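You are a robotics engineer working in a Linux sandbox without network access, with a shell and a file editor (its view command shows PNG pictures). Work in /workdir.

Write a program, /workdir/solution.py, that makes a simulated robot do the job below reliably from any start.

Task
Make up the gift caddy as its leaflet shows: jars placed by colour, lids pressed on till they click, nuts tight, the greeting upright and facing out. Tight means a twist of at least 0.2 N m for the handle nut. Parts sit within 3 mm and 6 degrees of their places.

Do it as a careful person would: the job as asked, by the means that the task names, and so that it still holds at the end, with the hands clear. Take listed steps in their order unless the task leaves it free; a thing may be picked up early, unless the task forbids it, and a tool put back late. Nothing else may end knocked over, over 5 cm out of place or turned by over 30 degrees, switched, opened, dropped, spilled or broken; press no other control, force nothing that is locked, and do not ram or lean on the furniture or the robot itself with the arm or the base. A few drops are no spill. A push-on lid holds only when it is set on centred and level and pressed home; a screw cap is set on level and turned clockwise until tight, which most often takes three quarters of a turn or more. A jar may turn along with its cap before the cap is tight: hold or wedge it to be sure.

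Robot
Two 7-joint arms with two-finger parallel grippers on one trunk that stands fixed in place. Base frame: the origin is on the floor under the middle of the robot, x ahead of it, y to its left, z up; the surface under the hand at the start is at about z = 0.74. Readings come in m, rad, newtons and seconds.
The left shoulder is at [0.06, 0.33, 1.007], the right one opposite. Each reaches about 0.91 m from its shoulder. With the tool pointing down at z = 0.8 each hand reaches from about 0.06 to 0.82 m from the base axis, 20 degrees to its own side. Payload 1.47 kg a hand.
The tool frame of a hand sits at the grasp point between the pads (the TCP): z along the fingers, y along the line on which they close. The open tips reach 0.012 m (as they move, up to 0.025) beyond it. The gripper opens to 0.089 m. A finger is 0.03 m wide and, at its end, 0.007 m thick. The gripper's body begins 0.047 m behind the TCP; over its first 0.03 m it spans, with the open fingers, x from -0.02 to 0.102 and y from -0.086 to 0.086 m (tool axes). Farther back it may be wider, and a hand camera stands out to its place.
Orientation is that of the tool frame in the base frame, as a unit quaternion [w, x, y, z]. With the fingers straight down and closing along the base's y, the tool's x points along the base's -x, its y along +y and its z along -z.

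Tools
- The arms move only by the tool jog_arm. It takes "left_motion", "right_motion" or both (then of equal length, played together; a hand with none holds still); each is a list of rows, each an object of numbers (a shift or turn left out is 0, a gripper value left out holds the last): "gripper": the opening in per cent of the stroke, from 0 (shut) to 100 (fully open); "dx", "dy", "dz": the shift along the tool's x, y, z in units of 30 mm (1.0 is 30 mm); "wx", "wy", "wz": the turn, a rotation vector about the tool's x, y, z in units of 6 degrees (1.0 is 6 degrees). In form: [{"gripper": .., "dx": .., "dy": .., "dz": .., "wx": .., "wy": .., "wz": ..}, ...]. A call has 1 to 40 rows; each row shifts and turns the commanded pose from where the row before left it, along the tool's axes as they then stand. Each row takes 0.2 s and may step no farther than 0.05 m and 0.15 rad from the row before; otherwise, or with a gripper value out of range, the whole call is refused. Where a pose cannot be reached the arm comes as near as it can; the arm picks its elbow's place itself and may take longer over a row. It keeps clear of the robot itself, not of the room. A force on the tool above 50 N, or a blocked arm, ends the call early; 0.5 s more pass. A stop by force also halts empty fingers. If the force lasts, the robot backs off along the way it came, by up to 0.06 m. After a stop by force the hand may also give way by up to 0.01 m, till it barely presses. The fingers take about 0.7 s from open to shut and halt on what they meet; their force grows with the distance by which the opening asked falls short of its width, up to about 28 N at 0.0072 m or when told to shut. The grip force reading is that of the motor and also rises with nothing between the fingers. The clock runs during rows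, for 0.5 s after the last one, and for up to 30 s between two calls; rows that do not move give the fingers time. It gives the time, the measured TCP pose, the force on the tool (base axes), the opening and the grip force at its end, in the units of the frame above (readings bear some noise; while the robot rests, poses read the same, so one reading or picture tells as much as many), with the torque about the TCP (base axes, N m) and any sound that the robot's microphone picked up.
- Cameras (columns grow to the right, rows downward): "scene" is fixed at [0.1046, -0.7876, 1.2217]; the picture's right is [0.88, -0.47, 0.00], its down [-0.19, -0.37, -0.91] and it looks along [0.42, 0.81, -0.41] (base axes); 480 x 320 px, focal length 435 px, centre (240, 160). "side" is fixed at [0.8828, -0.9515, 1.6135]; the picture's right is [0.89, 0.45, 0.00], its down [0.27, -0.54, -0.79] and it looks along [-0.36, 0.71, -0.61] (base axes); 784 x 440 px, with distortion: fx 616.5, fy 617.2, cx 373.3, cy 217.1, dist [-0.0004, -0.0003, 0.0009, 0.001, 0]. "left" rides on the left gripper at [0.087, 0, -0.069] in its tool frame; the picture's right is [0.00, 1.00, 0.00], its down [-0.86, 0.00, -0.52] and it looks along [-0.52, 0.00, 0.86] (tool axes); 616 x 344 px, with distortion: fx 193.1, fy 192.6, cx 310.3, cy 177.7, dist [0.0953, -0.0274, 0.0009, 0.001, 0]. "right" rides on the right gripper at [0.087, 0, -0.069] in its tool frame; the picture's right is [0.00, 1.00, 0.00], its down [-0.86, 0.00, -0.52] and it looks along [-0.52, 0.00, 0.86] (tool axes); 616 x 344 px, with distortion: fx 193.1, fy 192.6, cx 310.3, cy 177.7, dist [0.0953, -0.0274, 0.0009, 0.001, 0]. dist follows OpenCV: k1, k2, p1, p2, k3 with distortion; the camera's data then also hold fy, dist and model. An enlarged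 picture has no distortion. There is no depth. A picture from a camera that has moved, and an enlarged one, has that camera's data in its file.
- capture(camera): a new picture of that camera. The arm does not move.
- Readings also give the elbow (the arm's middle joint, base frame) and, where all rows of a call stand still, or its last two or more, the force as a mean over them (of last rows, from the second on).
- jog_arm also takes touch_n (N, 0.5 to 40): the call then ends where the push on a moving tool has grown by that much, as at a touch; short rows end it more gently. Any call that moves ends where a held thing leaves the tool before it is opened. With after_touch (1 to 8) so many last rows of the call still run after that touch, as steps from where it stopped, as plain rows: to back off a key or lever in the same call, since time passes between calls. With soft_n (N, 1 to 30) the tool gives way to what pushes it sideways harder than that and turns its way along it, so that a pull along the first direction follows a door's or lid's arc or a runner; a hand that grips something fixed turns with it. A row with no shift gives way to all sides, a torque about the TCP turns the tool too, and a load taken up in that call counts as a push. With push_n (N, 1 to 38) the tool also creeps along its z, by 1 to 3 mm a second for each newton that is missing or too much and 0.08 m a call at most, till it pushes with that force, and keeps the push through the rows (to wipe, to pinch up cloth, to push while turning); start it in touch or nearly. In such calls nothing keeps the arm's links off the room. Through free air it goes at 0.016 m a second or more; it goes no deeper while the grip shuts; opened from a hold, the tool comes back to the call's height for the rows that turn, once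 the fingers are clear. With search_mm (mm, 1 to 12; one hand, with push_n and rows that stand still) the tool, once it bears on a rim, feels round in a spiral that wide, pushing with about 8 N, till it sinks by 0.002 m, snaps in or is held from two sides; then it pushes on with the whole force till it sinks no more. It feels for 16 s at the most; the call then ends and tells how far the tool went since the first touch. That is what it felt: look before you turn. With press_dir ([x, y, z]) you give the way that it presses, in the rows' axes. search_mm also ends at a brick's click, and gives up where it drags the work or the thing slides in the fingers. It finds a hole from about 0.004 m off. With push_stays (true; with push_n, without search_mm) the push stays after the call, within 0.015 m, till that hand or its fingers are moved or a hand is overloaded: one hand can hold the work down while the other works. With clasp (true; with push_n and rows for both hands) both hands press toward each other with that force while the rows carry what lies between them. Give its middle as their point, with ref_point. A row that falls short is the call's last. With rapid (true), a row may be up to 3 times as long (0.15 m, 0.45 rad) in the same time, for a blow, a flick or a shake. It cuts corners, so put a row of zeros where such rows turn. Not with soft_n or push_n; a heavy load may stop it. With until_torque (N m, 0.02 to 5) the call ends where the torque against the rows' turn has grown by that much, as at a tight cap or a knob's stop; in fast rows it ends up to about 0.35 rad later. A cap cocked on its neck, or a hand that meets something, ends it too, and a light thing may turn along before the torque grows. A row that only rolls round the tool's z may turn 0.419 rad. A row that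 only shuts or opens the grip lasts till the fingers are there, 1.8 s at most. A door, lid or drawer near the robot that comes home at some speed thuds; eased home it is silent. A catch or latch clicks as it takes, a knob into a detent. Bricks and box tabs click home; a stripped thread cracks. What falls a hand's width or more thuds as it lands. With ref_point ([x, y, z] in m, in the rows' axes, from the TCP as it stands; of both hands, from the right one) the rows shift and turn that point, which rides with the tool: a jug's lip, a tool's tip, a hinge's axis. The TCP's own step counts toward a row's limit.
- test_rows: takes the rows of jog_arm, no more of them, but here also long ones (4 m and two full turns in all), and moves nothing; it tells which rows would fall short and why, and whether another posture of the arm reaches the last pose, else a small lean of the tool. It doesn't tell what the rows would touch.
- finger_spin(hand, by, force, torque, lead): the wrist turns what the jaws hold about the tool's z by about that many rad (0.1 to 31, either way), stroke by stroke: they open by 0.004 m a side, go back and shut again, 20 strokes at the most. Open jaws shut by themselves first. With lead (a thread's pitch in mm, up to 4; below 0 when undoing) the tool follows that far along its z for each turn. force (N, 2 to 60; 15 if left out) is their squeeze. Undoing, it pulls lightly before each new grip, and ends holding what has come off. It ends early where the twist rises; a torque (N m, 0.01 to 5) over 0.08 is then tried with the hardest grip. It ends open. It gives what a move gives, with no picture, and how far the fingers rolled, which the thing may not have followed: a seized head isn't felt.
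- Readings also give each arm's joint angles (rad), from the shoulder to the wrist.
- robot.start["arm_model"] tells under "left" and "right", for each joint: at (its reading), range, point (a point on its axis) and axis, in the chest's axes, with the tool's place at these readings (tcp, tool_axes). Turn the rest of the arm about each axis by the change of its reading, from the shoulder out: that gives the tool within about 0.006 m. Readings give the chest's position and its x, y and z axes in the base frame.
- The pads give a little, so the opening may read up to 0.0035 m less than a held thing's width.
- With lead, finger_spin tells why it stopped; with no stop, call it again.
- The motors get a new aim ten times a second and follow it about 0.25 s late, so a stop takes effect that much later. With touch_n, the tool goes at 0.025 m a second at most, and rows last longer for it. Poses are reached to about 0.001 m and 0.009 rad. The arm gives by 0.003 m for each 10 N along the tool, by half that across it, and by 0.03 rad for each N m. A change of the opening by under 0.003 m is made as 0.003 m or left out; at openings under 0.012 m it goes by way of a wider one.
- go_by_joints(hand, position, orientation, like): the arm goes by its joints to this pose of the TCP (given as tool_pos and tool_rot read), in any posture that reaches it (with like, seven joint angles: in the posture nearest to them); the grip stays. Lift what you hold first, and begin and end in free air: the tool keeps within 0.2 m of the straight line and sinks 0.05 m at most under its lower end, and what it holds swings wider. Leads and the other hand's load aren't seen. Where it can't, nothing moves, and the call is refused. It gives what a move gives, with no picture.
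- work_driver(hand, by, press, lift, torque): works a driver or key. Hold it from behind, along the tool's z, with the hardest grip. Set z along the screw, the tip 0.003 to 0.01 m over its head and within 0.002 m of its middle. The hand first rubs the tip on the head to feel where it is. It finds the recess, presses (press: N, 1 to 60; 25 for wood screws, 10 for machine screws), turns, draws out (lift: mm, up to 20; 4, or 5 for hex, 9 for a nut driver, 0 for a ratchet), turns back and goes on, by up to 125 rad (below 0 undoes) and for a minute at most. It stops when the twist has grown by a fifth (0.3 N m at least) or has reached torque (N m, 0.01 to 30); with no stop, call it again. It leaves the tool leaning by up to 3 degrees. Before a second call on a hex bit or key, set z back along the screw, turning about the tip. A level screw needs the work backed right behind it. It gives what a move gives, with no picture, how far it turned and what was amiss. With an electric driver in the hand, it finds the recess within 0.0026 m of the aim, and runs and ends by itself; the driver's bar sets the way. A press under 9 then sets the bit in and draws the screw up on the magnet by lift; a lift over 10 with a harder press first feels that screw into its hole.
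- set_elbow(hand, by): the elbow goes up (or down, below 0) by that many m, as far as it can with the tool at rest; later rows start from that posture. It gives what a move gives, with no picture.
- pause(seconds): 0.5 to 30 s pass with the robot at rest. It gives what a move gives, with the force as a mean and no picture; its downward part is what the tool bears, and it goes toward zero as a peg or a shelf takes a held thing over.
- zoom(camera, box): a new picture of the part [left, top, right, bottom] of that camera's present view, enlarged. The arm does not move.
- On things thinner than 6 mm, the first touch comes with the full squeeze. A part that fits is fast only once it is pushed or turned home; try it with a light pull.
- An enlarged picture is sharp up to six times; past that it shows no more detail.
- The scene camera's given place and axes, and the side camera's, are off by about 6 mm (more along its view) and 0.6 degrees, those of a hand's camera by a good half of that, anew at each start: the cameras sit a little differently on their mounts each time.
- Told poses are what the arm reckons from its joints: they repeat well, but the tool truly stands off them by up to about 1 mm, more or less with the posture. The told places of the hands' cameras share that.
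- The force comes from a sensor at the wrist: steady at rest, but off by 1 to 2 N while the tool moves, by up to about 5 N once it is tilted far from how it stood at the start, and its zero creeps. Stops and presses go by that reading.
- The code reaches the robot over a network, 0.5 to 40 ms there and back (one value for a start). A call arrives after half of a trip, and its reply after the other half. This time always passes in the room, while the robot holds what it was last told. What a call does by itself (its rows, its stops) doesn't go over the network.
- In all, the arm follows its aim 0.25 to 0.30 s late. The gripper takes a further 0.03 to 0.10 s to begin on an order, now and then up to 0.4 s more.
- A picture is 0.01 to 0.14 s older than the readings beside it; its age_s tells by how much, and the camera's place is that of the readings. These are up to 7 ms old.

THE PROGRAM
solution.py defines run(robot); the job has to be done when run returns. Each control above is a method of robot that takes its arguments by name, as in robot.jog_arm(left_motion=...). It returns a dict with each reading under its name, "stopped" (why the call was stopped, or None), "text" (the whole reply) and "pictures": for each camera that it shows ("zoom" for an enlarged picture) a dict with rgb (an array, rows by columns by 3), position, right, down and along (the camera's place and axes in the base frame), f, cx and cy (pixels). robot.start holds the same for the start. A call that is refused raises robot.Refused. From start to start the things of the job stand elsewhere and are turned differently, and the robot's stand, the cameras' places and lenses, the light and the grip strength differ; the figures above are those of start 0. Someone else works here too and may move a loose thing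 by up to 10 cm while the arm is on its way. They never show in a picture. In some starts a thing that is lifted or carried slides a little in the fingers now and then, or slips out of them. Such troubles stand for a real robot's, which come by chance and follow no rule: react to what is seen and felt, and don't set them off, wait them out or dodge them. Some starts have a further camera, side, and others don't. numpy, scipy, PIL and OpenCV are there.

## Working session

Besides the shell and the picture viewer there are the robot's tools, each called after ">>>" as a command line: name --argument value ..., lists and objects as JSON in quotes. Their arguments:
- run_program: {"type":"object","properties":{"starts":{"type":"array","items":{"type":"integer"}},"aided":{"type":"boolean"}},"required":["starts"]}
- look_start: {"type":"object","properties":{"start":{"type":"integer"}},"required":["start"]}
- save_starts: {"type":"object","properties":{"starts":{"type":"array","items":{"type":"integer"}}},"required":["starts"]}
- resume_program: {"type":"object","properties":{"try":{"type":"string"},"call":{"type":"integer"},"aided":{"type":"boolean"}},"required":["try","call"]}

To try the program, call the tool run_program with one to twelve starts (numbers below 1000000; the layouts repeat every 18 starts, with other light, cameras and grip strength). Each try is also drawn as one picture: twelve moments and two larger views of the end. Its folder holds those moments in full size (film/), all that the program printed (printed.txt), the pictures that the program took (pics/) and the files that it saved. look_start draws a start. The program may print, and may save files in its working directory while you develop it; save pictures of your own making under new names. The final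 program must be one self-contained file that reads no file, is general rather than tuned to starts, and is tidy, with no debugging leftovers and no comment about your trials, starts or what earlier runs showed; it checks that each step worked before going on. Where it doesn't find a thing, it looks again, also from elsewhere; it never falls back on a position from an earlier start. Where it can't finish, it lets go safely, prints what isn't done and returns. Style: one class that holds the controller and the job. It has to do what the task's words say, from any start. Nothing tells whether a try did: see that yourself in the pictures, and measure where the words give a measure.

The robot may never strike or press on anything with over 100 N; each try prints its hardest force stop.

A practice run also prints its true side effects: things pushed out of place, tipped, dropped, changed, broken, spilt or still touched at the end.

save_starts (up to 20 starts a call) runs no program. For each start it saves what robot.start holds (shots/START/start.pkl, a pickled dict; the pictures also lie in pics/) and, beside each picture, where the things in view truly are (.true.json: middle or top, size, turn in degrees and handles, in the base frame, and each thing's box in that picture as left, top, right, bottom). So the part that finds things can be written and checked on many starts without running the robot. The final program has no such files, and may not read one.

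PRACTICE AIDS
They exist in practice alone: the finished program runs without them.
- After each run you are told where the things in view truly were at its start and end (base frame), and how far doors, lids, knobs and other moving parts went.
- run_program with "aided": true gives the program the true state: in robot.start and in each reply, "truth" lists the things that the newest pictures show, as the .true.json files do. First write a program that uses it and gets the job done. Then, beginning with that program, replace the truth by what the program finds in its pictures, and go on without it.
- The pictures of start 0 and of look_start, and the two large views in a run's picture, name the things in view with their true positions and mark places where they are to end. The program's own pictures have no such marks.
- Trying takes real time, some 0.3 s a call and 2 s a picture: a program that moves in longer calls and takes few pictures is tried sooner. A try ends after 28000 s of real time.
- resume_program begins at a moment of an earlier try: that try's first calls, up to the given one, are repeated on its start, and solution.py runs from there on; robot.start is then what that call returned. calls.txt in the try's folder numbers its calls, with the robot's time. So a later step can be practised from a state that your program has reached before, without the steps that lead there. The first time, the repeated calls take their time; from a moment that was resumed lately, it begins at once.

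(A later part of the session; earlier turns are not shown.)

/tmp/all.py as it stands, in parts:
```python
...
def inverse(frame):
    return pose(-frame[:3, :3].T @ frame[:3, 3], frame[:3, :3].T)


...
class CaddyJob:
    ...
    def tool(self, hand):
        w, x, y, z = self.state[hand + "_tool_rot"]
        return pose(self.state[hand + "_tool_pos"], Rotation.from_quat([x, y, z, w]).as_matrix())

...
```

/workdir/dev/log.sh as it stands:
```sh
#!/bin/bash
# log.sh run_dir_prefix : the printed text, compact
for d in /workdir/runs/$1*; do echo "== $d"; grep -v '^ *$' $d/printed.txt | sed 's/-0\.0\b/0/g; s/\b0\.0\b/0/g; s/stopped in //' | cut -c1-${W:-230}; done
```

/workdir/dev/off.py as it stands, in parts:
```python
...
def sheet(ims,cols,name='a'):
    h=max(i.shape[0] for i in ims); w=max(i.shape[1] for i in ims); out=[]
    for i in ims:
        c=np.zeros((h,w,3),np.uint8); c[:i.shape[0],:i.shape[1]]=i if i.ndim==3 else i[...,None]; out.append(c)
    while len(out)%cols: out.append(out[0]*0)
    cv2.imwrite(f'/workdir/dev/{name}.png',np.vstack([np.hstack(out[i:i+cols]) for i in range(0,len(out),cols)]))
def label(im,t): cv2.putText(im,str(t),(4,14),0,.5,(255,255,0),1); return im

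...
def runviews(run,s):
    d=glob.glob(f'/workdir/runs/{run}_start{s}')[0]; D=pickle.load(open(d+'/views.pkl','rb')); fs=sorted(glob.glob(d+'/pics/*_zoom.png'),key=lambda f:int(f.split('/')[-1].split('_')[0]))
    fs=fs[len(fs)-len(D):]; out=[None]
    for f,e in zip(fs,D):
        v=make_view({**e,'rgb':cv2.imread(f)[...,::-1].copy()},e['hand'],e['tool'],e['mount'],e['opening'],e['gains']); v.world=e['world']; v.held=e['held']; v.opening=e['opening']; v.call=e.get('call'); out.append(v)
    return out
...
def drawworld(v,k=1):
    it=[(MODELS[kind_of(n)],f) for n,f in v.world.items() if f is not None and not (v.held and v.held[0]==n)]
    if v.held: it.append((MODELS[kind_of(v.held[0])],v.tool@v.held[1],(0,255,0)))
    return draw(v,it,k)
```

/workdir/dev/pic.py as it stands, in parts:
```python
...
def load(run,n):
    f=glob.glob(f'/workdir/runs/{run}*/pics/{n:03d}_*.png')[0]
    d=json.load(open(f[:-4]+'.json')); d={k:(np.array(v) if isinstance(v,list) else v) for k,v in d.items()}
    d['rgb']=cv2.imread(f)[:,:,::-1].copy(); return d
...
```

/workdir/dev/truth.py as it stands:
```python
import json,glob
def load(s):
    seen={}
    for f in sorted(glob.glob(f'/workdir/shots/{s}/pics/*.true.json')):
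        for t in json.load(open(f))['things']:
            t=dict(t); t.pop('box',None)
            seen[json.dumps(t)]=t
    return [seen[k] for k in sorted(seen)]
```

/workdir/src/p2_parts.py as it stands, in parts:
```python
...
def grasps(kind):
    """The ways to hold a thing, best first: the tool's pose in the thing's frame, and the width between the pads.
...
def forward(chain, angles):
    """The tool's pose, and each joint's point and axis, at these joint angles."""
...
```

```bash
cd /workdir && W=240 dev/log.sh 019_start21 | sed -n 2,34p; W=240 dev/log.sh 019_start22 | sed -n 4,18p
```

```text
[1] [2] [3] [4] [5] [6] [7] CAL left 0.884963768115942 0.19827985715074206 0
[8] [9] [10] [11] [12] CAL right 0.7578947368421053 0.1924097269886068 0
[13] [14] [15] [16] CK 44 PLAN 101.1 short divider 1 left 0 True
[17] CONFIRM short divider 1 0.91 [1.1 0.6 0 0 0 0.1]
[18] CONFIRM short divider 1 0.95 [-0.3 -0.1 0 0 0 0]
GRIP left short divider 1 4.0 25.8 [0.3 0.5 -0.1 0.2 0.2 0.1]
[19] TRACK 0.85 [0.2 0.3 0.1 -0.1 0 0.3] [20] [21] HELD 0.96 [0.9 -0.3 0.1 -0.1 -0.3 -0.1] TRACK 0.84 [0.4 0 -0.3 0 0 0] ARRIVE [-0.3 0 -0.6 0.1 0 -0.2] LOWER row 21  [0.2 0.2 0.3 0.1 0.2 -0.2] [-0.2, 0.2, 0.8]
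[22] TRACK 0.83 [-0.4 0.2 0.3 0 0 0] [23] CONFIRM short divider 1 0.99 [-0.4 0.3 -0.6 0 0 -0.1]
DONE short divider 1 [0 0.4 -0.9 0 0 -0.1]
CK 66 PLAN 151.3 short divider 0 right 0 True
[24] CONFIRM short divider 0 0.94 [-0.1 -0.1 0 0 0 0.2]
[25] CONFIRM short divider 0 0.82 [0 0.4 0 0 0 0.2]
GRIP right short divider 0 4.0 25.8 [-0.2 -0.4 0.7 -0.2 0 0.1]
[26] TRACK 0.73 [0 -0.5 -0.2 0 0 -0.4] [27] [28] HELD 0.88 [0.7 -0.2 -0.3 -0.1 0.4 0] TRACK 0.74 [0.5 0.1 0.1 0 0 0] ARRIVE [-0.9 0.4 -1.0 0.1 -0.1 0.2] LOWER row 11  [-0.8 0.3 26.0 0.1 -0.1 0.2] [0.2, 0, -0.3]
[29] [30] HELD 0.83 [0.3 0 -0.3 -0.1 0.1 0.1] TRACK 0.73 [-1.3 -0.2 0 0 0 -0.2] ARRIVE [-1.7 0.3 1.0 0 -0.1 -0.1] LOWER row 11  [-1.2 0.4 26.6 -0.1 -0.1 -0.1] [0.7, 0.1, 0.1]
[31] [32] HELD 0.9 [0.1 -0.1 -0.3 0.1 0 0.1] TRACK 0.75 [-0.5 -0.1 0 0 0 -0.1] ARRIVE [-2.0 0 0.6 0.1 -0.2 0.2] LOWER row 11  [-1.8 -0.2 27.1 0.1 0.2 0.2] [-0.3, -0.1, 0.2]
[33] [34] HELD 0.88 [0.4 -0.1 -0.3 0 0.1 0.1] TRACK 0.71 [-0.2 -0.1 0.1 0 0 0] ARRIVE [-1.5 0.2 0.3 0.2 0 0.1] LOWER row 12  [-1.1 0.3 26.0 0.2 0.3 0.2] [0, 0, -0.2]
[35] [36] HELD 0.88 [0 -0.1 0 0.1 -0.3 0] TRACK 0.72 [0 0.2 0 0 0 0] ARRIVE [-1.4 0.6 0.2 0.1 0.2 -0.2] LOWER row 12  [-1.0 0.5 24.4 0.2 0.4 0.2] [-0.2, 0, -0.6]
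[37] [38] HELD 0.84 [0.1 0 0.1 0.1 -0.3 0] TRACK 0.69 [0.1 0.1 0 0 0 0] ARRIVE [-1.7 0.2 0.1 -0.2 -0.3 0.2] LOWER row 12  [-1.6 0 21.4 -0.2 -0.2 0.2] [-0.1, 0, 0.5]
Setback: the short divider does not go in
[39] TRACK 0.66 [0 -0.2 0 0 0 0.3] [40] [41] HELD 0.7 [0.7 0.3 -0.3 0 0.4 -0.2] TRACK 0.67 [0 -0.1 0 0 0 0.1] ARRIVE [0.4 0.4 0.4 0 0 -0.1] LOWER row 7 ( [0.2 0.6 9.2 0.1 -0.1 -0.1] [-0.2, 0.3, 0.2]
[42] [43] HELD 0.68 [0.5 0 -0.1 0 0.2 0] TRACK 0.72 [-0.6 0.2 0 0 0 0.2] ARRIVE [0 0.2 -0.1 -0.1 0.1 0] LOWER row 7 ( [0.7 0.3 9.2 0.1 0.1 0] [-0.6, 0.1, 0.2]
[44] [45] HELD 0.69 [0.2 0.1 -0.2 0 0.3 -0.1] TRACK 0.58 [-0.3 0.4 0 0 0 0] ARRIVE [-0.3 0 0.3 0 0.1 0] LOWER row 9 ( [0.2 -0.3 9.4 0.3 0.2 0.1] [-0.3, -0.1, 0.2]
[46] [47] HELD 0.69 [0.8 0 0 0.1 0.1 -0.1] TRACK 0.62 [0.8 -0.2 0 0 0 0.2] ARRIVE [0 0.5 -0.1 -0.1 0 0.2] LOWER row 8 ( [0.5 -0.2 9.0 0.1 0 0] [0.8, 0.1, 0.5]
[48] [49] HELD 0.68 [0.6 0.1 -0.5 -0.1 0.6 0.1] TRACK 0.5 [-0.9 -0.1 0 0 0 0.2] ARRIVE [0.4 0.1 -0.1 0 0.2 0.2] LOWER row 8 ( [0.6 0.1 9.5 0 0.2 0.2] [-0.5, -0.5, -0.1]
[50] [51] HELD 0.69 [-0.1 -0.1 -0.1 0.1 0.2 0] TRACK 0.59 [-0.4 -0.1 0 0 0 0] ARRIVE [0.2 -0.2 0 0.1 0.1 -0.1] LOWER row 9 ( [0.6 -0.2 8.8 0.3 0.2 0.1] [-0.2, 0.1, 0]
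Setback: the short divider does not go in
[52] TRACK 0.59 [-0.3 0 0 0 0 -0.2] [53] [54] HELD 0.68 [0.3 0.1 -0.4 -0.1 0.4 0] TRACK 0.55 [-0.7 0 0 0 0 0] ARRIVE [-0.1 0.1 0.1 0 0 0] LOWER row 3 ( [0.2 0.2 16.8 0.4 0.1 0.1] [-0.1, -0.1, 0]
[55] [56] HELD 0.69 [0.2 -0.1 0 0 0.1 0] TRACK 0.5 [-1.4 0.5 0 0 0 0.1] ARRIVE [-0.4 0.5 0.2 0.1 -0.2 -0.2] LOWER row 3 ( [-0.3 0.7 16.8 0.2 -0.2 -0.2] [-0.3, 0.1, -0.3]
[57] [58] HELD 0.71 [-0.2 -0.1 0 0 0 0] TRACK 0.62 [-0.4 0 0 0 0 0] ARRIVE [-0.5 0.5 0.1 -0.1 0.1 0] LOWER row 3 ( [-0.1 0.5 16.8 -0.1 0.1 0.2] [-0.2, -0.3, 0.6]
[59] [60] HELD 0.7 [0 -0.1 0.1 0 -0.1 0] TRACK 0.53 [0.4 -0.1 0 0 0 0] ARRIVE [-0.6 0.7 0.2 -0.1 0 0.1] LOWER row 4 ( [-0.5 0.6 16.1 0.2 0.1 0.1] [0.3, -0.4, -0.3]
[61] [62] HELD 0.73 [-0.5 0.1 0 0 0.3 -0.1] TRACK 0.44 [-1.7 0.1 0 0 0 0.2] ARRIVE [-0.9 0.4 0 0.3 0.1 -0.1] LOWER row 3 ( [-1.0 0.4 16.2 0.3 0.1 -0.1] [-0.4, -0.1, 0]
[63] [64] HELD 0.73 [0.2 0.1 -0.2 -0.1 0.3 0] TRACK 0.47 [-0.8 0.5 0 0 0 0] ARRIVE [-0.5 0.8 -0.1 0.1 0.2 -0.2] LOWER row 3 ( [-0.2 1.0 16.7 0.1 0.2 -0.2] [-0.4, 0.5, 0.5]
[13] [14] [15] [16] CK 43 PLAN 100.7 short divider 1 right 0 True
[17] CONFIRM short divider 1 0.97 [0.7 0.9 0 0 0 -0.2]
[18] CONFIRM short divider 1 0.97 [-0.4 0.2 0 0 0 0.1]
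GRIP right short divider 1 3.9 26.2 [-0.3 0.4 -0.4 -0.2 0.1 -0.1]
[19] TRACK 0.85 [0.4 -0.4 -0.1 0 0 0] [20] [21] HELD 0.85 [0.6 0.2 0.1 0.1 0.1 0.1] TRACK 0.88 [-0.3 -0.1 0 0 0 0] ARRIVE [0 0.2 -0.6 0.2 -0.1 -0.1] LOWER row 15  [0.3 0 13.2 0.2 0 -0.1] [0.4, 0.3, 0.7]
[22] [23] HELD 0.82 [-0.1 0 -0.1 0 0 -0.1] TRACK 0.89 [-0.3 0 0.1 0 0 0] ARRIVE [0 -0.4 -0.1 0.1 0 -0.3] LOWER row 15  [0.1 0.1 13.0 0.1 0 -0.3] [0.2, 0.2, 0.3]
[24] [25] HELD 0.84 [-0.1 0 0.1 0 -0.2 -0.1] TRACK 0.88 [-0.3 0 0.1 0 0 0] ARRIVE [0.4 -0.4 0 0.2 0.2 -0.3] LOWER row 15  [-0.2 -0.4 12.8 0.2 0.1 -0.3] [0.5, -0.1, 0.3]
[26] [27] HELD 0.83 [0.8 -0.1 0.2 -0.1 0.2 0.2] TRACK 0.87 [-0.8 0.2 0 0 0 -0.1] ARRIVE [0.1 -0.3 1.7 0.2 -0.1 -0.2] LOWER row 15  [-0.5 0.1 12.6 0.2 -0.1 0] [0.7, 0.4, 0.4]
[28] [29] HELD 0.75 [0.4 -0.6 -0.1 0.1 -0.1 -0.2] TRACK 0.87 [-1.0 -0.3 -0.2 0 0 0.1] ARRIVE [1.0 0.6 2.5 0 0.1 -0.1] LOWER row 11  [1.1 0.1 28.9 -0.1 0 0] [1.6, 0.7, 0.4]
[30] [31] HELD 0.7 [0.6 0 -0.2 0.1 0.1 -0.1] TRACK 0.4 [0.4 -0.3 0.1 -0.1 0 0.5] [32] ARRIVE [-0.1 -0.7 -0.3 -0.1 0.1 0] LOWER row 11  [-0.1 0 27.2 -0.1 0.2 0] [0.2, 0.3, 0]
Setback: the short divider does not go in
[33] TRACK 0.51 [-1.0 -0.9 0 0 0 -0.2] [34] [35] HELD 0.48 [0.9 -0.2 -0.2 0 -0.2 -0.1] TRACK 0.84 [0.2 -2.8 0 0 0 -0.2] ARRIVE [-0.2 -0.6 1.4 0.4 -0.1 0] LOWER row 4 ( [-0.9 0.3 16.9 0 0.1 0] [0, 0.2, -0.3]
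[36] [37] HELD 0.52 [-0.3 0.2 0 0 0 0.1] TRACK 0.77 [-0.1 0.1 -0.1 0 0 0] ARRIVE [-0.1 -0.2 0.5 0 -0.2 0] LOWER row 4 ( [0 -0.7 15.8 0.2 -0.1 0] [0.4, 0.6, -0.1]
[38] [39] HELD 0.8 [-0.1 0 0 0 0 0.1] TRACK 0.7 [0.6 -0.4 -0.1 0 0 -0.1] ARRIVE [-0.1 -0.1 0.5 -0.2 0 0] LOWER row 3 ( [0.1 -0.3 17.2 0.2 0 -0.1] [0.5, -0.2, 0]
[40] [41] HELD 0.64 [0.3 -0.1 -0.1 0 0.2 0] TRACK 0.84 [-0.2 0.2 0.1 0 0 -0.2] ARRIVE [0.3 -0.3 1.7 0.4 0.1 0] LOWER row 5 ( [0.1 0 16.9 0.2 -0.1 0.1] [0.2, 1.0, 1.8]
```

```bash
cd /workdir && cat runs/019_*/printed.txt | grep -o 'ARRIVE \[[^]]*\]' | tr -d '[]' | awk '{d=sqrt($2*$2+$3*$3); n++; h[int(d/0.3)]++} END{for(i=0;i<9;i++) print i*0.3, h[i]}'; python3 - <<'E'
import pickle
L=pickle.load(open('/workdir/runs/019_start21/log.pkl','rb'))
k=0
for n,name,kw,out in L:
    if out.get('stopped') and k<4: print(n,kw,out['stopped']); k+=1
E
```

```text
0 31
0.3 56
0.6 16
0.9 7
1.2 
1.5 5
1.8 1
2.1 
2.4 
61 {'touch_n': 4} stopped in row 21 (left hand): the force on the tool changed by as much as was asked; the commanded pose now lies on the row's line, as far along as the tool got
84 {'touch_n': 4} stopped in row 11 (right hand): the force on the tool changed by as much as was asked; the commanded pose now lies on the row's line, as far along as the tool got
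89 {'touch_n': 4} stopped in row 11 (right hand): the force on the tool changed by as much as was asked; the commanded pose now lies on the row's line, as far along as the tool got
94 {'touch_n': 4} stopped in row 11 (right hand): the force on the tool changed by as much as was asked; the commanded pose now lies on the row's line, as far along as the tool got
```

```bash
cd /workdir/dev && python3 - <<'E'
from off import *
V=runviews('019',22)
sheet([label(drawworld(V[i],1),i) for i in (20,21,23,29)],2)
L=pickle.load(open('/workdir/runs/019_start22/log.pkl','rb'))
for n,name,kw,out in L[52:66]:
    if name!='zoom': print(n,kw,out['right_tool_pos'],out['right_wrist_force'],out['right_moment'],out['right_joint angles'],(out['stopped'] or '')[:60])
E
```

```text
53 {} [0.5542, -0.2203, 0.9601] [0.4, 0.0, -0.4] [-0.01, 0.06, -0.01] [0.442, 0.133, -0.234, 1.904, 0.031, 1.112, -1.37] 
54 {} [0.5251, 0.0534, 0.9601] [0.3, 0.2, -0.3] [-0.03, 0.05, -0.01] [0.885, 0.475, -0.258, 1.438, 0.126, 1.244, 0.618] 
56 {'touch_n': 8} [0.5256, 0.0529, 0.8396] [0.3, 0.1, -0.3] [-0.02, 0.05, 0.0] [0.869, 0.59, -0.223, 1.614, 0.154, 0.956, 0.595] 
59 {} [0.525, 0.0536, 0.8399] [0.9, 0.3, -0.3] [-0.06, 0.07, 0.0] [0.871, 0.586, -0.222, 1.62, 0.152, 0.951, 0.599] 
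60 {'touch_n': 4} [0.5253, 0.0534, 0.8167] [0.4, 0.3, 0.7] [0.0, 0.08, -0.01] [0.862, 0.621, -0.213, 1.634, 0.161, 0.902, 0.592] stopped in row 15 (right hand): the force on the tool change
61 {} [0.5247, 0.0531, 0.8406] [0.2, 0.3, -0.4] [-0.04, 0.04, -0.01] [0.866, 0.583, -0.216, 1.621, 0.148, 0.953, 0.6] 
64 {} [0.5248, 0.0531, 0.8404] [0.4, 0.1, -0.2] [-0.01, 0.06, 0.0] [0.866, 0.586, -0.216, 1.618, 0.147, 0.956, 0.604] 
65 {'touch_n': 4} [0.5249, 0.0536, 0.8165] [0.2, 0.2, 0.3] [0.0, 0.01, 0.0] [0.86, 0.621, -0.208, 1.632, 0.154, 0.904, 0.6] stopped in row 15 (right hand): the force on the tool change
66 {} [0.5244, 0.0532, 0.8401] [0.4, 0.1, -0.4] [-0.02, 0.06, -0.01] [0.862, 0.585, -0.211, 1.62, 0.143, 0.953, 0.607] 
```

View /workdir/dev/a.png

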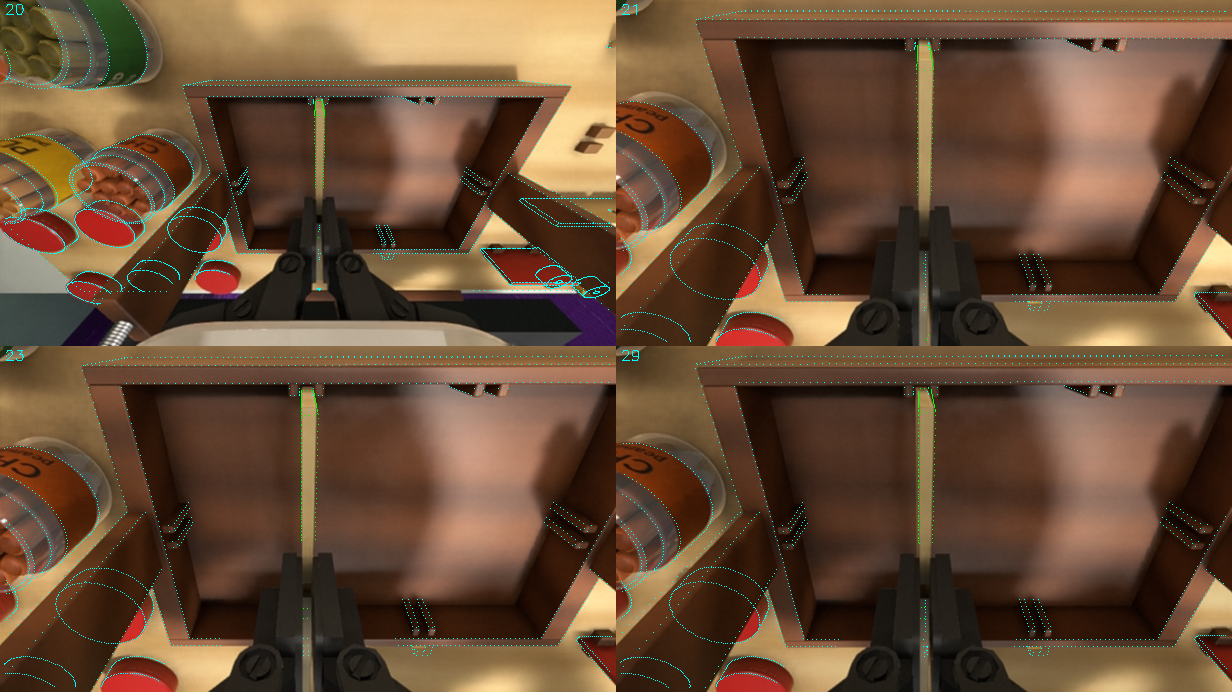

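```bash
cd /workdir/dev && python3 - <<'E'
from off import *
L=pickle.load(open('/workdir/runs/019_start21/log.pkl','rb'))
for n,name,kw,out in L[-8:]:
    if name!='zoom': print(n,kw,out['right_tool_pos'],out['right_opening'],out['right_wrist_force'],out['right_moment'],(out['stopped'] or '')[:40])
print(inverse(grasps('short divider')[0].frame).round(4))
V=runviews('019',21); W=runviews('019',22)
sheet([label(drawworld(V[i],1),i) for i in (39,41,54,64)]+[label(drawworld(W[i],1),i) for i in (33,35)],2)
print(V[64].held[1].round(4))
E
```

```text
182 {} [0.538, -0.1218, 0.81] 0.004 [-0.6, 0.1, 0.0] [-0.01, -0.09, 0.02] 
183 {'touch_n': 4} [0.5379, -0.1218, 0.8092] 0.004 [-0.4, -0.1, 0.0] [0.04, -0.04, 0.02] stopped in row 3 (right hand): the force
184 {} [0.5383, -0.1218, 0.8102] 0.004 [0.1, -0.1, -0.4] [0.03, 0.01, 0.01] 
187 {} [0.5384, -0.1234, 0.8097] 0.004 [-0.1, -0.2, -0.3] [0.03, -0.02, 0.01] 
188 {'touch_n': 4} [0.5387, -0.1232, 0.8095] 0.004 [-0.4, 0.5, 0.5] [-0.03, -0.03, 0.02] stopped in row 3 (right hand): the force
189 {} [0.5388, -0.1232, 0.8095] 0.004 [-0.5, 0.4, 0.4] [-0.01, -0.03, 0.02] 
[[-0.     -1.     -0.      0.    ]
 [-1.      0.      0.      0.    ]
 [ 0.      0.     -1.      0.0436]
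 [ 0.      0.      0.      1.    ]]
[[ 0.0017 -0.999  -0.0452  0.0039]
 [-1.     -0.0019  0.0045 -0.0001]
 [-0.0046  0.0452 -0.999   0.0409]
 [ 0.      0.      0.      1.    ]]
```

View /workdir/dev/a.png

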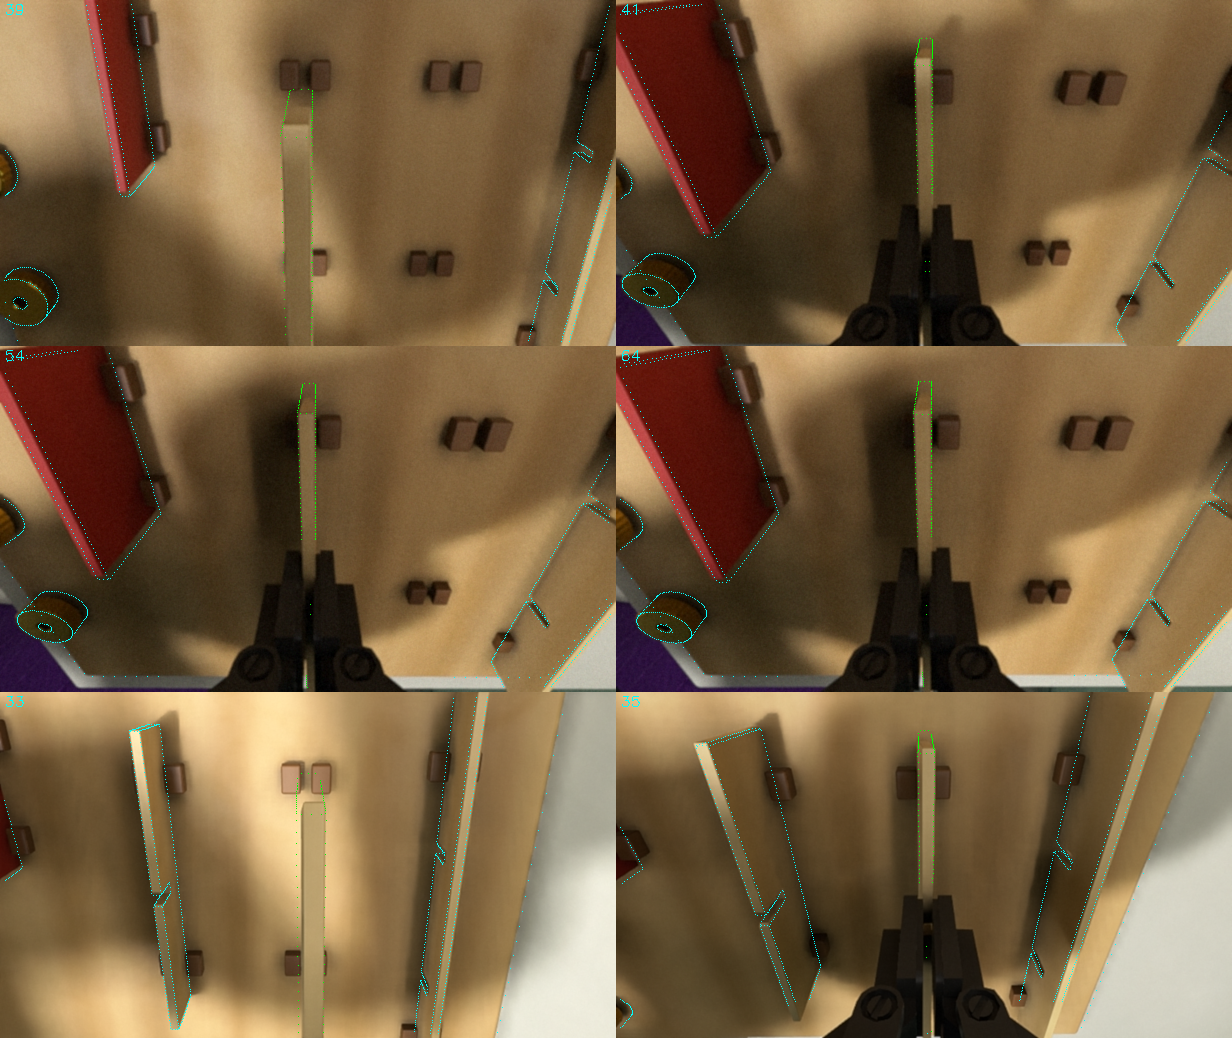

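```bash
cd /workdir/dev && python3 - <<'E'
import pickle,glob,numpy as np
for d in sorted(glob.glob('/workdir/runs/019_*')):
    L=pickle.load(open(d+'/log.pkl','rb')); L=[l for l in L if l[1]!='zoom']; picks=0
    for i,(n,name,kw,out) in enumerate(L):
        for h in ('left','right'):
            if i and out[h+'_gripper_force']>20 and L[i-1][3][h+'_gripper_force']<20 and out[h+'_opening']>.002: picks+=1; g=(out['clock'],np.array(out[h+'_tool_pos']),out[h+'_opening'])
        if 'left the tool' in (out['stopped'] or ''):
            h='left' if 'left hand' in out['stopped'] else 'right'
            print(d[-2:],n,'pick',picks,'dt',round(out['clock']-g[0],1),'moved',((out[h+'_tool_pos']-g[1])*1e3).round(),'open',g[2],out[h+'_opening'],out.get('heard'),out['stopped'][:18])
    print(d[-2:],'picks',picks)
E
python3 - <<'E'
import cv2,numpy as np,glob
ims=[]
for s in (18,20,22,25,26,27):
    im=cv2.imread(f'/workdir/runs/019_start{s}/film.png')[600:,:640]; cv2.putText(im,str(s),(25,25),0,.8,(255,255,0),2); ims.append(im)
print(glob.glob('/workdir/runs/019_start20/film/*'))
E
```

```text
18 53 pick 1 dt 3.7 moved [ -1.   0. 163.] open 0.0041 0.0 thud stopped in row 8 (
18 280 pick 10 dt 2.3 moved [ 0.  1. 44.] open 0.0508 0.0 None stopped in row 1 (
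18 picks 10
19 picks 0
20 53 pick 1 dt 5.7 moved [ 15.  77. 174.] open 0.0041 0.0 thud stopped in row 5 (
20 picks 2
21 picks 2
22 313 pick 8 dt 4.0 moved [  0.  -0. 165.] open 0.0519 0.0288 thud stopped in row 10 
22 picks 8
23 picks 13
24 picks 8
25 242 pick 9 dt 3.2 moved [  0.  -1. 134.] open 0.0509 0.04 thud stopped in row 5 (
25 picks 9
26 81 pick 2 dt 7.8 moved [ 35. 206. 165.] open 0.0041 0.0 thud stopped in row 16 
26 picks 2
27 243 pick 9 dt 5.6 moved [  0. -18. 164.] open 0.0507 0.0 thud stopped in row 4 (
27 picks 9
28 picks 19
29 picks 8
['/workdir/runs/019_start20/film/01_30s.png', '/workdir/runs/019_start20/film/03_81s.png', '/workdir/runs/019_start20/film/05_137s.png', '/workdir/runs/019_start20/film/10_436s.png', '/workdir/runs/019_start20/film/09_368s.png', '/workdir/runs/019_start20/film/00_0s.png', '/workdir/runs/019_start20/film/07_235s.png', '/workdir/runs/019_start20/film/02_54s.png', '/workdir/runs/019_start20/film/08_282s.png', '/workdir/runs/019_start20/film/06_167s.png', '/workdir/runs/019_start20/film/04_106s.png', '/workdir/runs/019_start20/film/11_546s.png']
```

```bash
cd /workdir && grep -h GRIP runs/019_*/printed.txt runs/015_start0/printed.txt | grep jar | awk '{printf "%s ", $6}'; echo; for s in 18 25 27; do W=200 dev/log.sh 019_start$s | grep -B6 -A1 -E 'GRIP left (yellow|orange) jar . 50' ; done; W=200 dev/log.sh 015_start0 | grep -A4 -E 'PLAN.*False'
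```

```text
51.6 51.9 51.6 51.6 51.6 50.8 51.3 51.3 51.9 51.9 52.1 51.6 50.9 52.1 52.1 52.1 51.2 51.6 52.0 51.6 51.6 51.2 51.2 51.8 51.2 51.8 50.9 51.7 51.7 52.0 51.7 50.7 50.7 51.1 52.0 52.0 51.7 51.1 51.7 51.1 51.4 52.2 52.2 51.4 52.0 52.0 51.2 50.8 51.6 51.2 51.6 51.6 
[81] TRACK 0.93 [-0.2 0.2 -0.3 0 0 0.1] [82] CONFIRM green jar 6 0.8 [0.2 0.1 0 0 0 0]
DONE green jar 6 [0.8 -0.4 0.3 0 0 -0.1]
CK 262 [83] [84] [85] SEE yellow jar 4 0.55 [733.3 359.2 765.6] 90
CK 270 PLAN 540.4 yellow jar 4 left 90 False
[86] CONFIRM yellow jar 4 0.7 [0.4 -0.2 0 0 0 0.4]
[87] CONFIRM yellow jar 4 0.61 [0.5 -0.1 0 0 0 -0.1]
GRIP left yellow jar 4 50.8 27.5 [0.2 0.2 0.5 0 0 -0.2]
Setback: row 1 (left hand): the held thing left the tool; the commanded pose is now the measured one
[71] TRACK 0.88 [-0.3 0.2 -0.4 0 0 0.1] [72] CONFIRM green jar 5 0.73 [0 0.1 0 0 0 0]
DONE green jar 5 [0.4 -0.4 0.3 0 0 -0.1]
CK 225 [73] [74] [75] SEE yellow jar 4 0.62 [695.1 464.9 765.5] 90
CK 233 PLAN 473.0 yellow jar 4 left 45 False
[76] CONFIRM yellow jar 4 0.8 [-0.7 1.1 0 0 0 -0.2]
[77] CONFIRM yellow jar 4 0.63 [-0.1 0.5 0 0 0 -0.2]
GRIP left yellow jar 4 50.9 27.9 [0.2 0 0.1 0 -0.1 -0.1]
SOUND 242 thud
[64] TRACK 0.89 [-0.1 -0.2 -0.5 0 0 -0.1] [65] CONFIRM green jar 6 0.81 [-0.1 -0.5 0 0 0 0]
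DONE green jar 6 [0.7 0.2 0.5 0 0 0.1]
CK 203 [66] [67] [68] SEE orange jar 8 0.6 [723.7 353.  765.5] 90
CK 211 PLAN 435.6 orange jar 8 left 90 False
[69] CONFIRM orange jar 8 0.75 [0.6 0.1 0 0 0 -0.3]
[70] CONFIRM orange jar 8 0.74 [-0.3 0 0 0 0 0.1]
GRIP left orange jar 8 50.7 27.8 [0 -0.3 -0.1 0.2 -0.1 -0.2]
[71] [72] [73] HELD 0.71 [-0.9 0.1 0.3 0 -0.4 -0.1] ARRIVE [-0.3 0 -0.3 0.3 0 -0.1] LOWER row 17  [0.5 -0.2 -1.1 0.3 0 -0.1] [-0.5, -0.4, 0.8]
[74] CONFIRM orange jar 8 0.71 [1.1 0.3 0 0 0 0.1]
CK 232 PLAN 486.6 orange jar 8 left 56 False
[75] CONFIRM orange jar 8 0.67 [-0.2 0 0 0 0 0]
[76] CONFIRM orange jar 8 0.67 [0.5 -0.2 0 0 0 -0.1]
GRIP left orange jar 8 50.7 27.7 [0 0.2 0.2 0.1 0.1 0]
SOUND 243 thud
CK 225 PLAN 466.9 yellow jar 4 left 90 False
[68] CONFIRM yellow jar 4 0.77 [-0.1 0.1 0 0 0 0.1]
[69] CONFIRM yellow jar 4 0.85 [0.1 -0.3 0 0 0 0]
GRIP left yellow jar 4 51.2 27.7 [-0.4 0.6 -0.2 0 -0.2 -0.1]
[70] SIGHT False 0.8 [0.4 -0.1 -0.2 0 0 0] 0.77 [1.3 0 -0.4 0 0 0.4]
--
CK 245 PLAN 513.7 yellow jar 4 left -32 False
[74] CONFIRM yellow jar 4 0.86 [-0.6 0.1 0 0 0 -0.1]
[75] CONFIRM yellow jar 4 0.82 [0.4 -0.4 0 0 0 0]
GRIP left yellow jar 4 51.6 27.5 [0.1 -0.3 0.6 0.1 0.2 0]
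[76] SIGHT False 0.84 [0 0 0.1 0 -0.2 0] 0.94 [2.3 -1.1 -0.3 0 0 0.2]
```

```bash
cd /workdir/dev && python3 - <<'E'
from off import *
for s in (23,24,29):
    L=pickle.load(open(f'/workdir/runs/019_start{s}/log.pkl','rb')); ck=pickle.load(open(sorted(glob.glob(f'/workdir/runs/019_start{s}/ck_*'))[0],'rb'))
    ch=ck['chains']['left']; print(s,'board',ck['board'].frame[:3,3].round(3))
    for n,name,kw,out in L:
        if 'blocked' in (out.get('stopped') or ''):
            t,p,a=forward(ch,np.array(out['left_joint angles'])); print(n,out['left_tool_pos'],t[:3,2].round(2),out['left_joint angles'],'elbow',p[3].round(3),'w',p[4].round(3),p[5].round(3),p[6].round(3))
print(ch.points.round(4),ch.axes.round(2),ch.limits,ch.tool.round(3))
E
python3 - <<'E'
import cv2,numpy as np,glob
ims=[cv2.imread(sorted(glob.glob(f'/workdir/runs/019_start{s}/film/*'))[-1]) for s in (23,24,29)]
print([i.shape for i in ims]); import os
s=[cv2.imread(f) for f in (f'/workdir/shots/{k}/pics/'+x for k in (5,6,11) for x in os.listdir(f'/workdir/shots/{k}/pics') if x.endswith('scene.png'))]
cv2.imwrite('/workdir/dev/a.png',np.vstack([np.hstack([cv2.resize(i,(480,320)) for i in r]) for r in (ims,s)]))
E
```

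```text
23 board [0.445 0.019 0.752]
389 [0.3056, 0.3976, 0.9375] [-0.06 -0.14 -0.99] [0.625, -0.997, -0.822, 2.649, -0.525, 1.384, -1.431] elbow [-0.101  0.494  1.196] w [0.247 0.45  1.184] [0.247 0.45  1.184] [0.315 0.419 1.086]
443 [0.305, 0.3981, 0.9377] [-0.07 -0.14 -0.99] [0.628, -0.995, -0.826, 2.646, -0.524, 1.391, -1.429] elbow [-0.101  0.494  1.196] w [0.248 0.451 1.184] [0.248 0.451 1.184] [0.315 0.42  1.085]
494 [0.3059, 0.3978, 0.9369] [-0.06 -0.15 -0.99] [0.63, -0.995, -0.831, 2.646, -0.525, 1.386, -1.421] elbow [-0.1    0.495  1.196] w [0.248 0.452 1.183] [0.248 0.452 1.183] [0.316 0.42  1.085]
24 board [0.545 0.069 0.752]
239 [0.6984, 0.5263, 0.9428] [ 0.21 -0.6  -0.78] [-0.661, 0.855, 0.271, 1.0, 0.478, 1.424, 1.04] elbow [0.269 0.475 1.161] w [0.582 0.635 1.146] [0.582 0.635 1.146] [0.667 0.614 1.06 ]
243 [0.6952, 0.5353, 0.9646] [ 0.21 -0.59 -0.78] [-0.67, 0.852, 0.267, 0.942, 0.469, 1.477, 1.051] elbow [0.267 0.477 1.162] w [0.576 0.644 1.168] [0.576 0.644 1.168] [0.663 0.624 1.083]
29 board [0.545 0.022 0.752]
282 [0.7142, 0.4828, 0.9505] [ 0.12 -0.66 -0.74] [-0.599, 1.012, 0.335, 0.733, 0.436, 1.592, 1.15] elbow [0.297 0.471 1.12 ] w [0.614 0.619 1.145] [0.614 0.619 1.145] [0.696 0.581 1.062]
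334 [0.712, 0.4852, 0.9457] [ 0.11 -0.65 -0.75] [-0.599, 1.005, 0.328, 0.747, 0.422, 1.588, 1.175] elbow [0.296 0.471 1.122] w [0.613 0.619 1.145] [0.613 0.619 1.145] [0.695 0.583 1.059]
[[ 0.0601  0.3301  1.0071]
 [ 0.0601  0.3301  1.0071]
 [ 0.0601  0.3302  1.3001]
 [ 0.1126  0.3301  1.3001]
 [ 0.0351  0.3301  1.6426]
 [ 0.0351  0.3301  1.6426]
 [-0.041   0.3301  1.7395]] [[ 0.  0. -1.]
 [-0.  1.  0.]
 [-0. -0. -1.]
 [ 0.  1. -0.]
 [-0. -0. -1.]
 [ 0.  1. -0.]
 [ 0. -0. -1.]] [[-3.05433  3.05433]
 [-2.02458  2.05949]
 [-3.05433  3.05433]
 [-0.05236  3.15905]
 [-3.05433  3.05433]
 [-1.65806  3.10669]
 [-3.05433  3.05433]] [[-1.    -0.    -0.    -0.041]
 [ 0.    -1.     0.     0.33 ]
 [-0.     0.     1.     1.889]
 [ 0.     0.     0.     1.   ]]
[(400, 640, 3), (400, 640, 3), (400, 640, 3)]
```

View /workdir/dev/a.png

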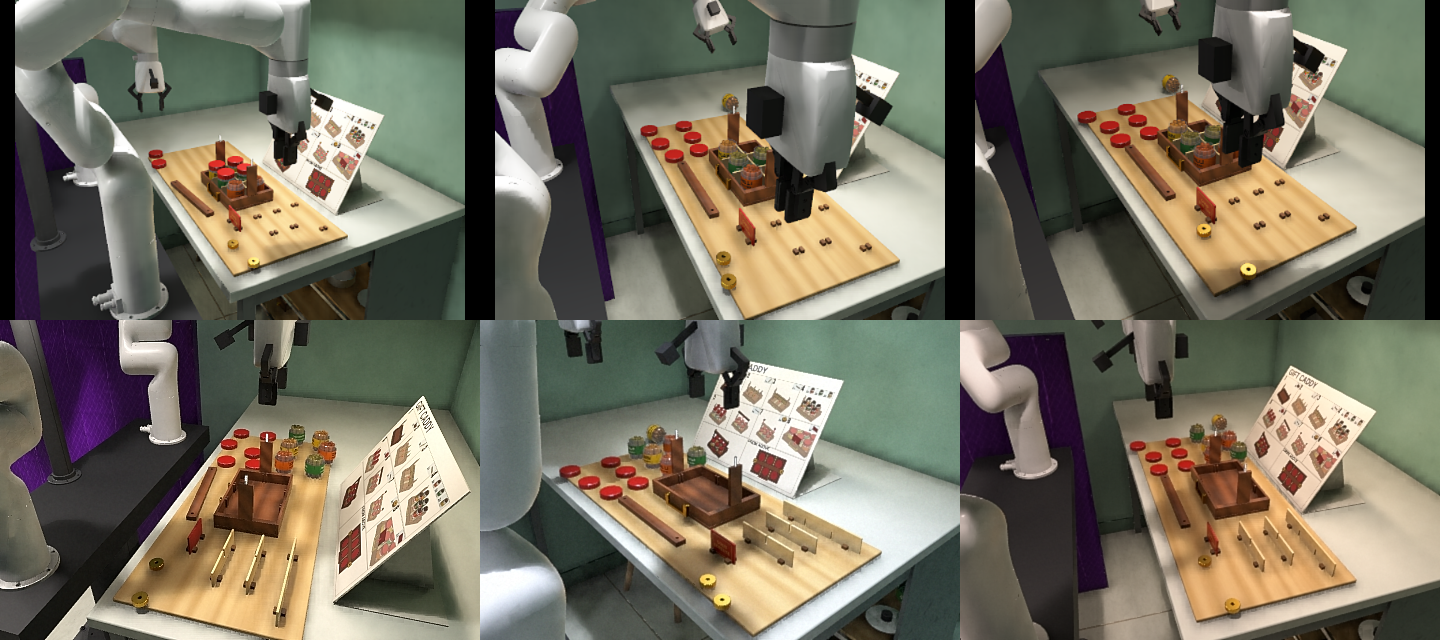

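```bash
cd /workdir/dev && python3 - <<'E'
import pickle,cv2,numpy as np
from off import sheet,label
ims=[]
for s in range(18):
    st=pickle.load(open(f'/workdir/shots/{s}/start.pkl','rb'))
    print(s,{k:np.round(v['position'],2).tolist() for k,v in st['pictures'].items() if k in('scene','side')},np.round(st['chest position'],3))
    if 'side' in st['pictures'] and len(ims)<4: ims.append(label(st['pictures']['side']['rgb'][...,::-1].copy(),s))
sheet(ims,2)
E
```

```text
0 {'scene': [0.1, -0.79, 1.22], 'side': [0.88, -0.95, 1.61]} [-0.    -0.     1.007]
1 {'scene': [0.17, -0.57, 1.15], 'side': [0.75, 0.8, 1.59]} [0.    0.    1.007]
2 {'scene': [0.22, -0.69, 1.24], 'side': [0.17, 0.85, 1.54]} [ 0.    -0.     1.007]
3 {'scene': [0.28, -0.69, 1.26], 'side': [0.75, 0.74, 1.55]} [-0.    -0.     1.007]
4 {'scene': [0.31, -0.8, 1.25], 'side': [0.89, -0.59, 1.37]} [ 0.    -0.     1.007]
5 {'scene': [0.62, -0.76, 1.27], 'side': [-0.01, -0.72, 1.26]} [-0.    -0.     1.007]
6 {'scene': [0.02, -0.66, 1.23], 'side': [0.66, 0.63, 1.71]} [ 0.    -0.     1.007]
7 {'scene': [0.04, -0.71, 1.1], 'side': [0.65, -0.63, 1.51]} [ 0.    -0.     1.007]
8 {'scene': [0.26, -0.8, 1.24], 'side': [0.71, -0.48, 1.65]} [-0.    -0.     1.007]
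9 {'scene': [-0.01, 0.83, 1.29], 'side': [0.61, -0.66, 1.48]} [-0.     0.     1.007]
10 {'scene': [0.13, -0.8, 1.08], 'side': [0.21, 0.77, 1.45]} [-0.     0.     1.007]
11 {'scene': [0.26, -0.78, 1.31], 'side': [0.92, -0.62, 1.41]} [0.    0.    1.007]
12 {'scene': [0.18, -0.77, 1.16], 'side': [0.79, -0.68, 1.38]} [-0.    -0.     1.007]
13 {'scene': [0.11, -0.67, 1.29], 'side': [0.62, -0.48, 1.68]} [ 0.    -0.     1.007]
14 {'scene': [0.04, -0.63, 1.28], 'side': [0.62, 0.73, 1.56]} [ 0.    -0.     1.007]
15 {'scene': [0.14, -1.17, 1.19], 'side': [0.7, -0.75, 1.86]} [-0.     0.     1.007]
16 {'scene': [0.14, -0.84, 1.13], 'side': [0.68, -0.57, 1.6]} [ 0.    -0.     1.007]
17 {'scene': [0.1, -0.96, 1.4], 'side': [0.95, -0.51, 1.46]} [0.    0.    1.007]
```

View /workdir/dev/a.png

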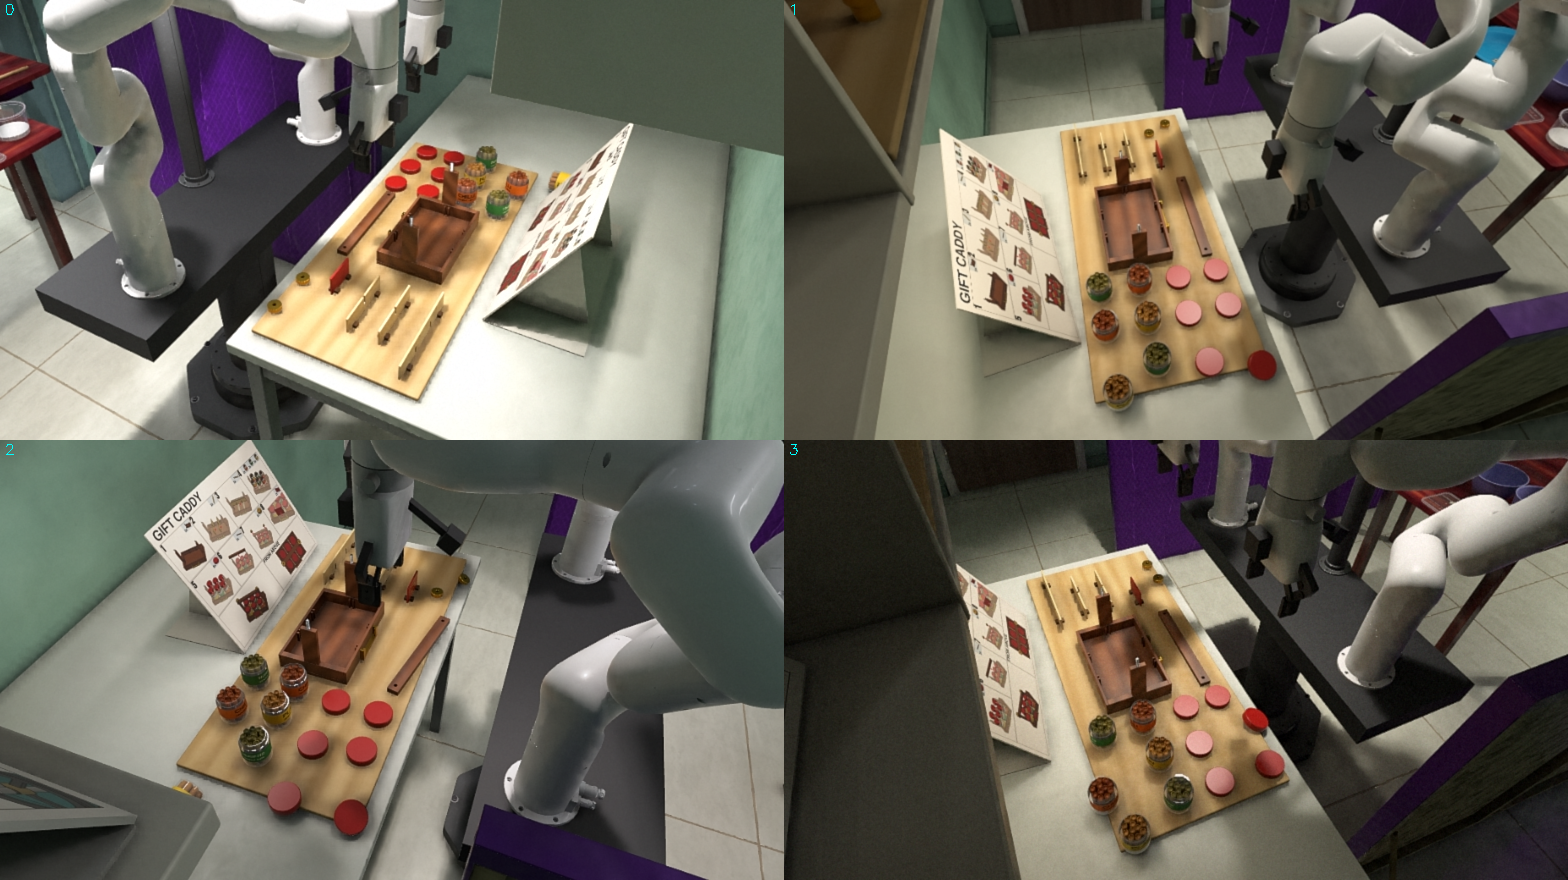

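```bash
cd /workdir/dev && python3 - <<'E'
import pickle,cv2,numpy as np
np.set_printoptions(suppress=True,precision=3)
def cam(s,c): return pickle.load(open(f'/workdir/shots/{s}/start.pkl','rb'))['pictures'][c]
def ray(s,c,u,v):
    p=cam(s,c); d=np.array(p['along'])+(u-p['cx'])/p['f']*np.array(p['right'])+(v-p['cy'])/p['f']*np.array(p['down']); return np.array(p['position']),d/np.linalg.norm(d)
def tri(R):
    A=sum(np.eye(3)-np.outer(d,d) for o,d in R); b=sum((np.eye(3)-np.outer(d,d))@o for o,d in R); x=np.linalg.solve(A,b); return x,[round(np.linalg.norm(np.cross(x-o,d)),3) for o,d in R]
R=[ray(1,'side',709,309),ray(2,'side',485,366),ray(3,'side',726,232)]
print(tri(R))
for o,d in R: print([ (o+d*(y-o[1])/d[1]).round(3) for y in (.55,.6)])
from off import sheet,label
ims=[label(cam(s,'scene')['rgb'][...,::-1].copy(),s) for s in (0,1,2,3,4,7,8,10,12,15,16,17)]
sheet(ims,3)
E
```

```text
(array([0.167, 0.586, 1.03 ]), [np.float64(0.063), np.float64(0.03), np.float64(0.035)])
[array([-0.018,  0.55 ,  0.751]), array([0.137, 0.6  , 0.92 ])]
[array([0.152, 0.55 , 1.021]), array([0.154, 0.6  , 1.108])]
[array([0.061, 0.55 , 0.985]), array([0.237, 0.6  , 1.131])]
```

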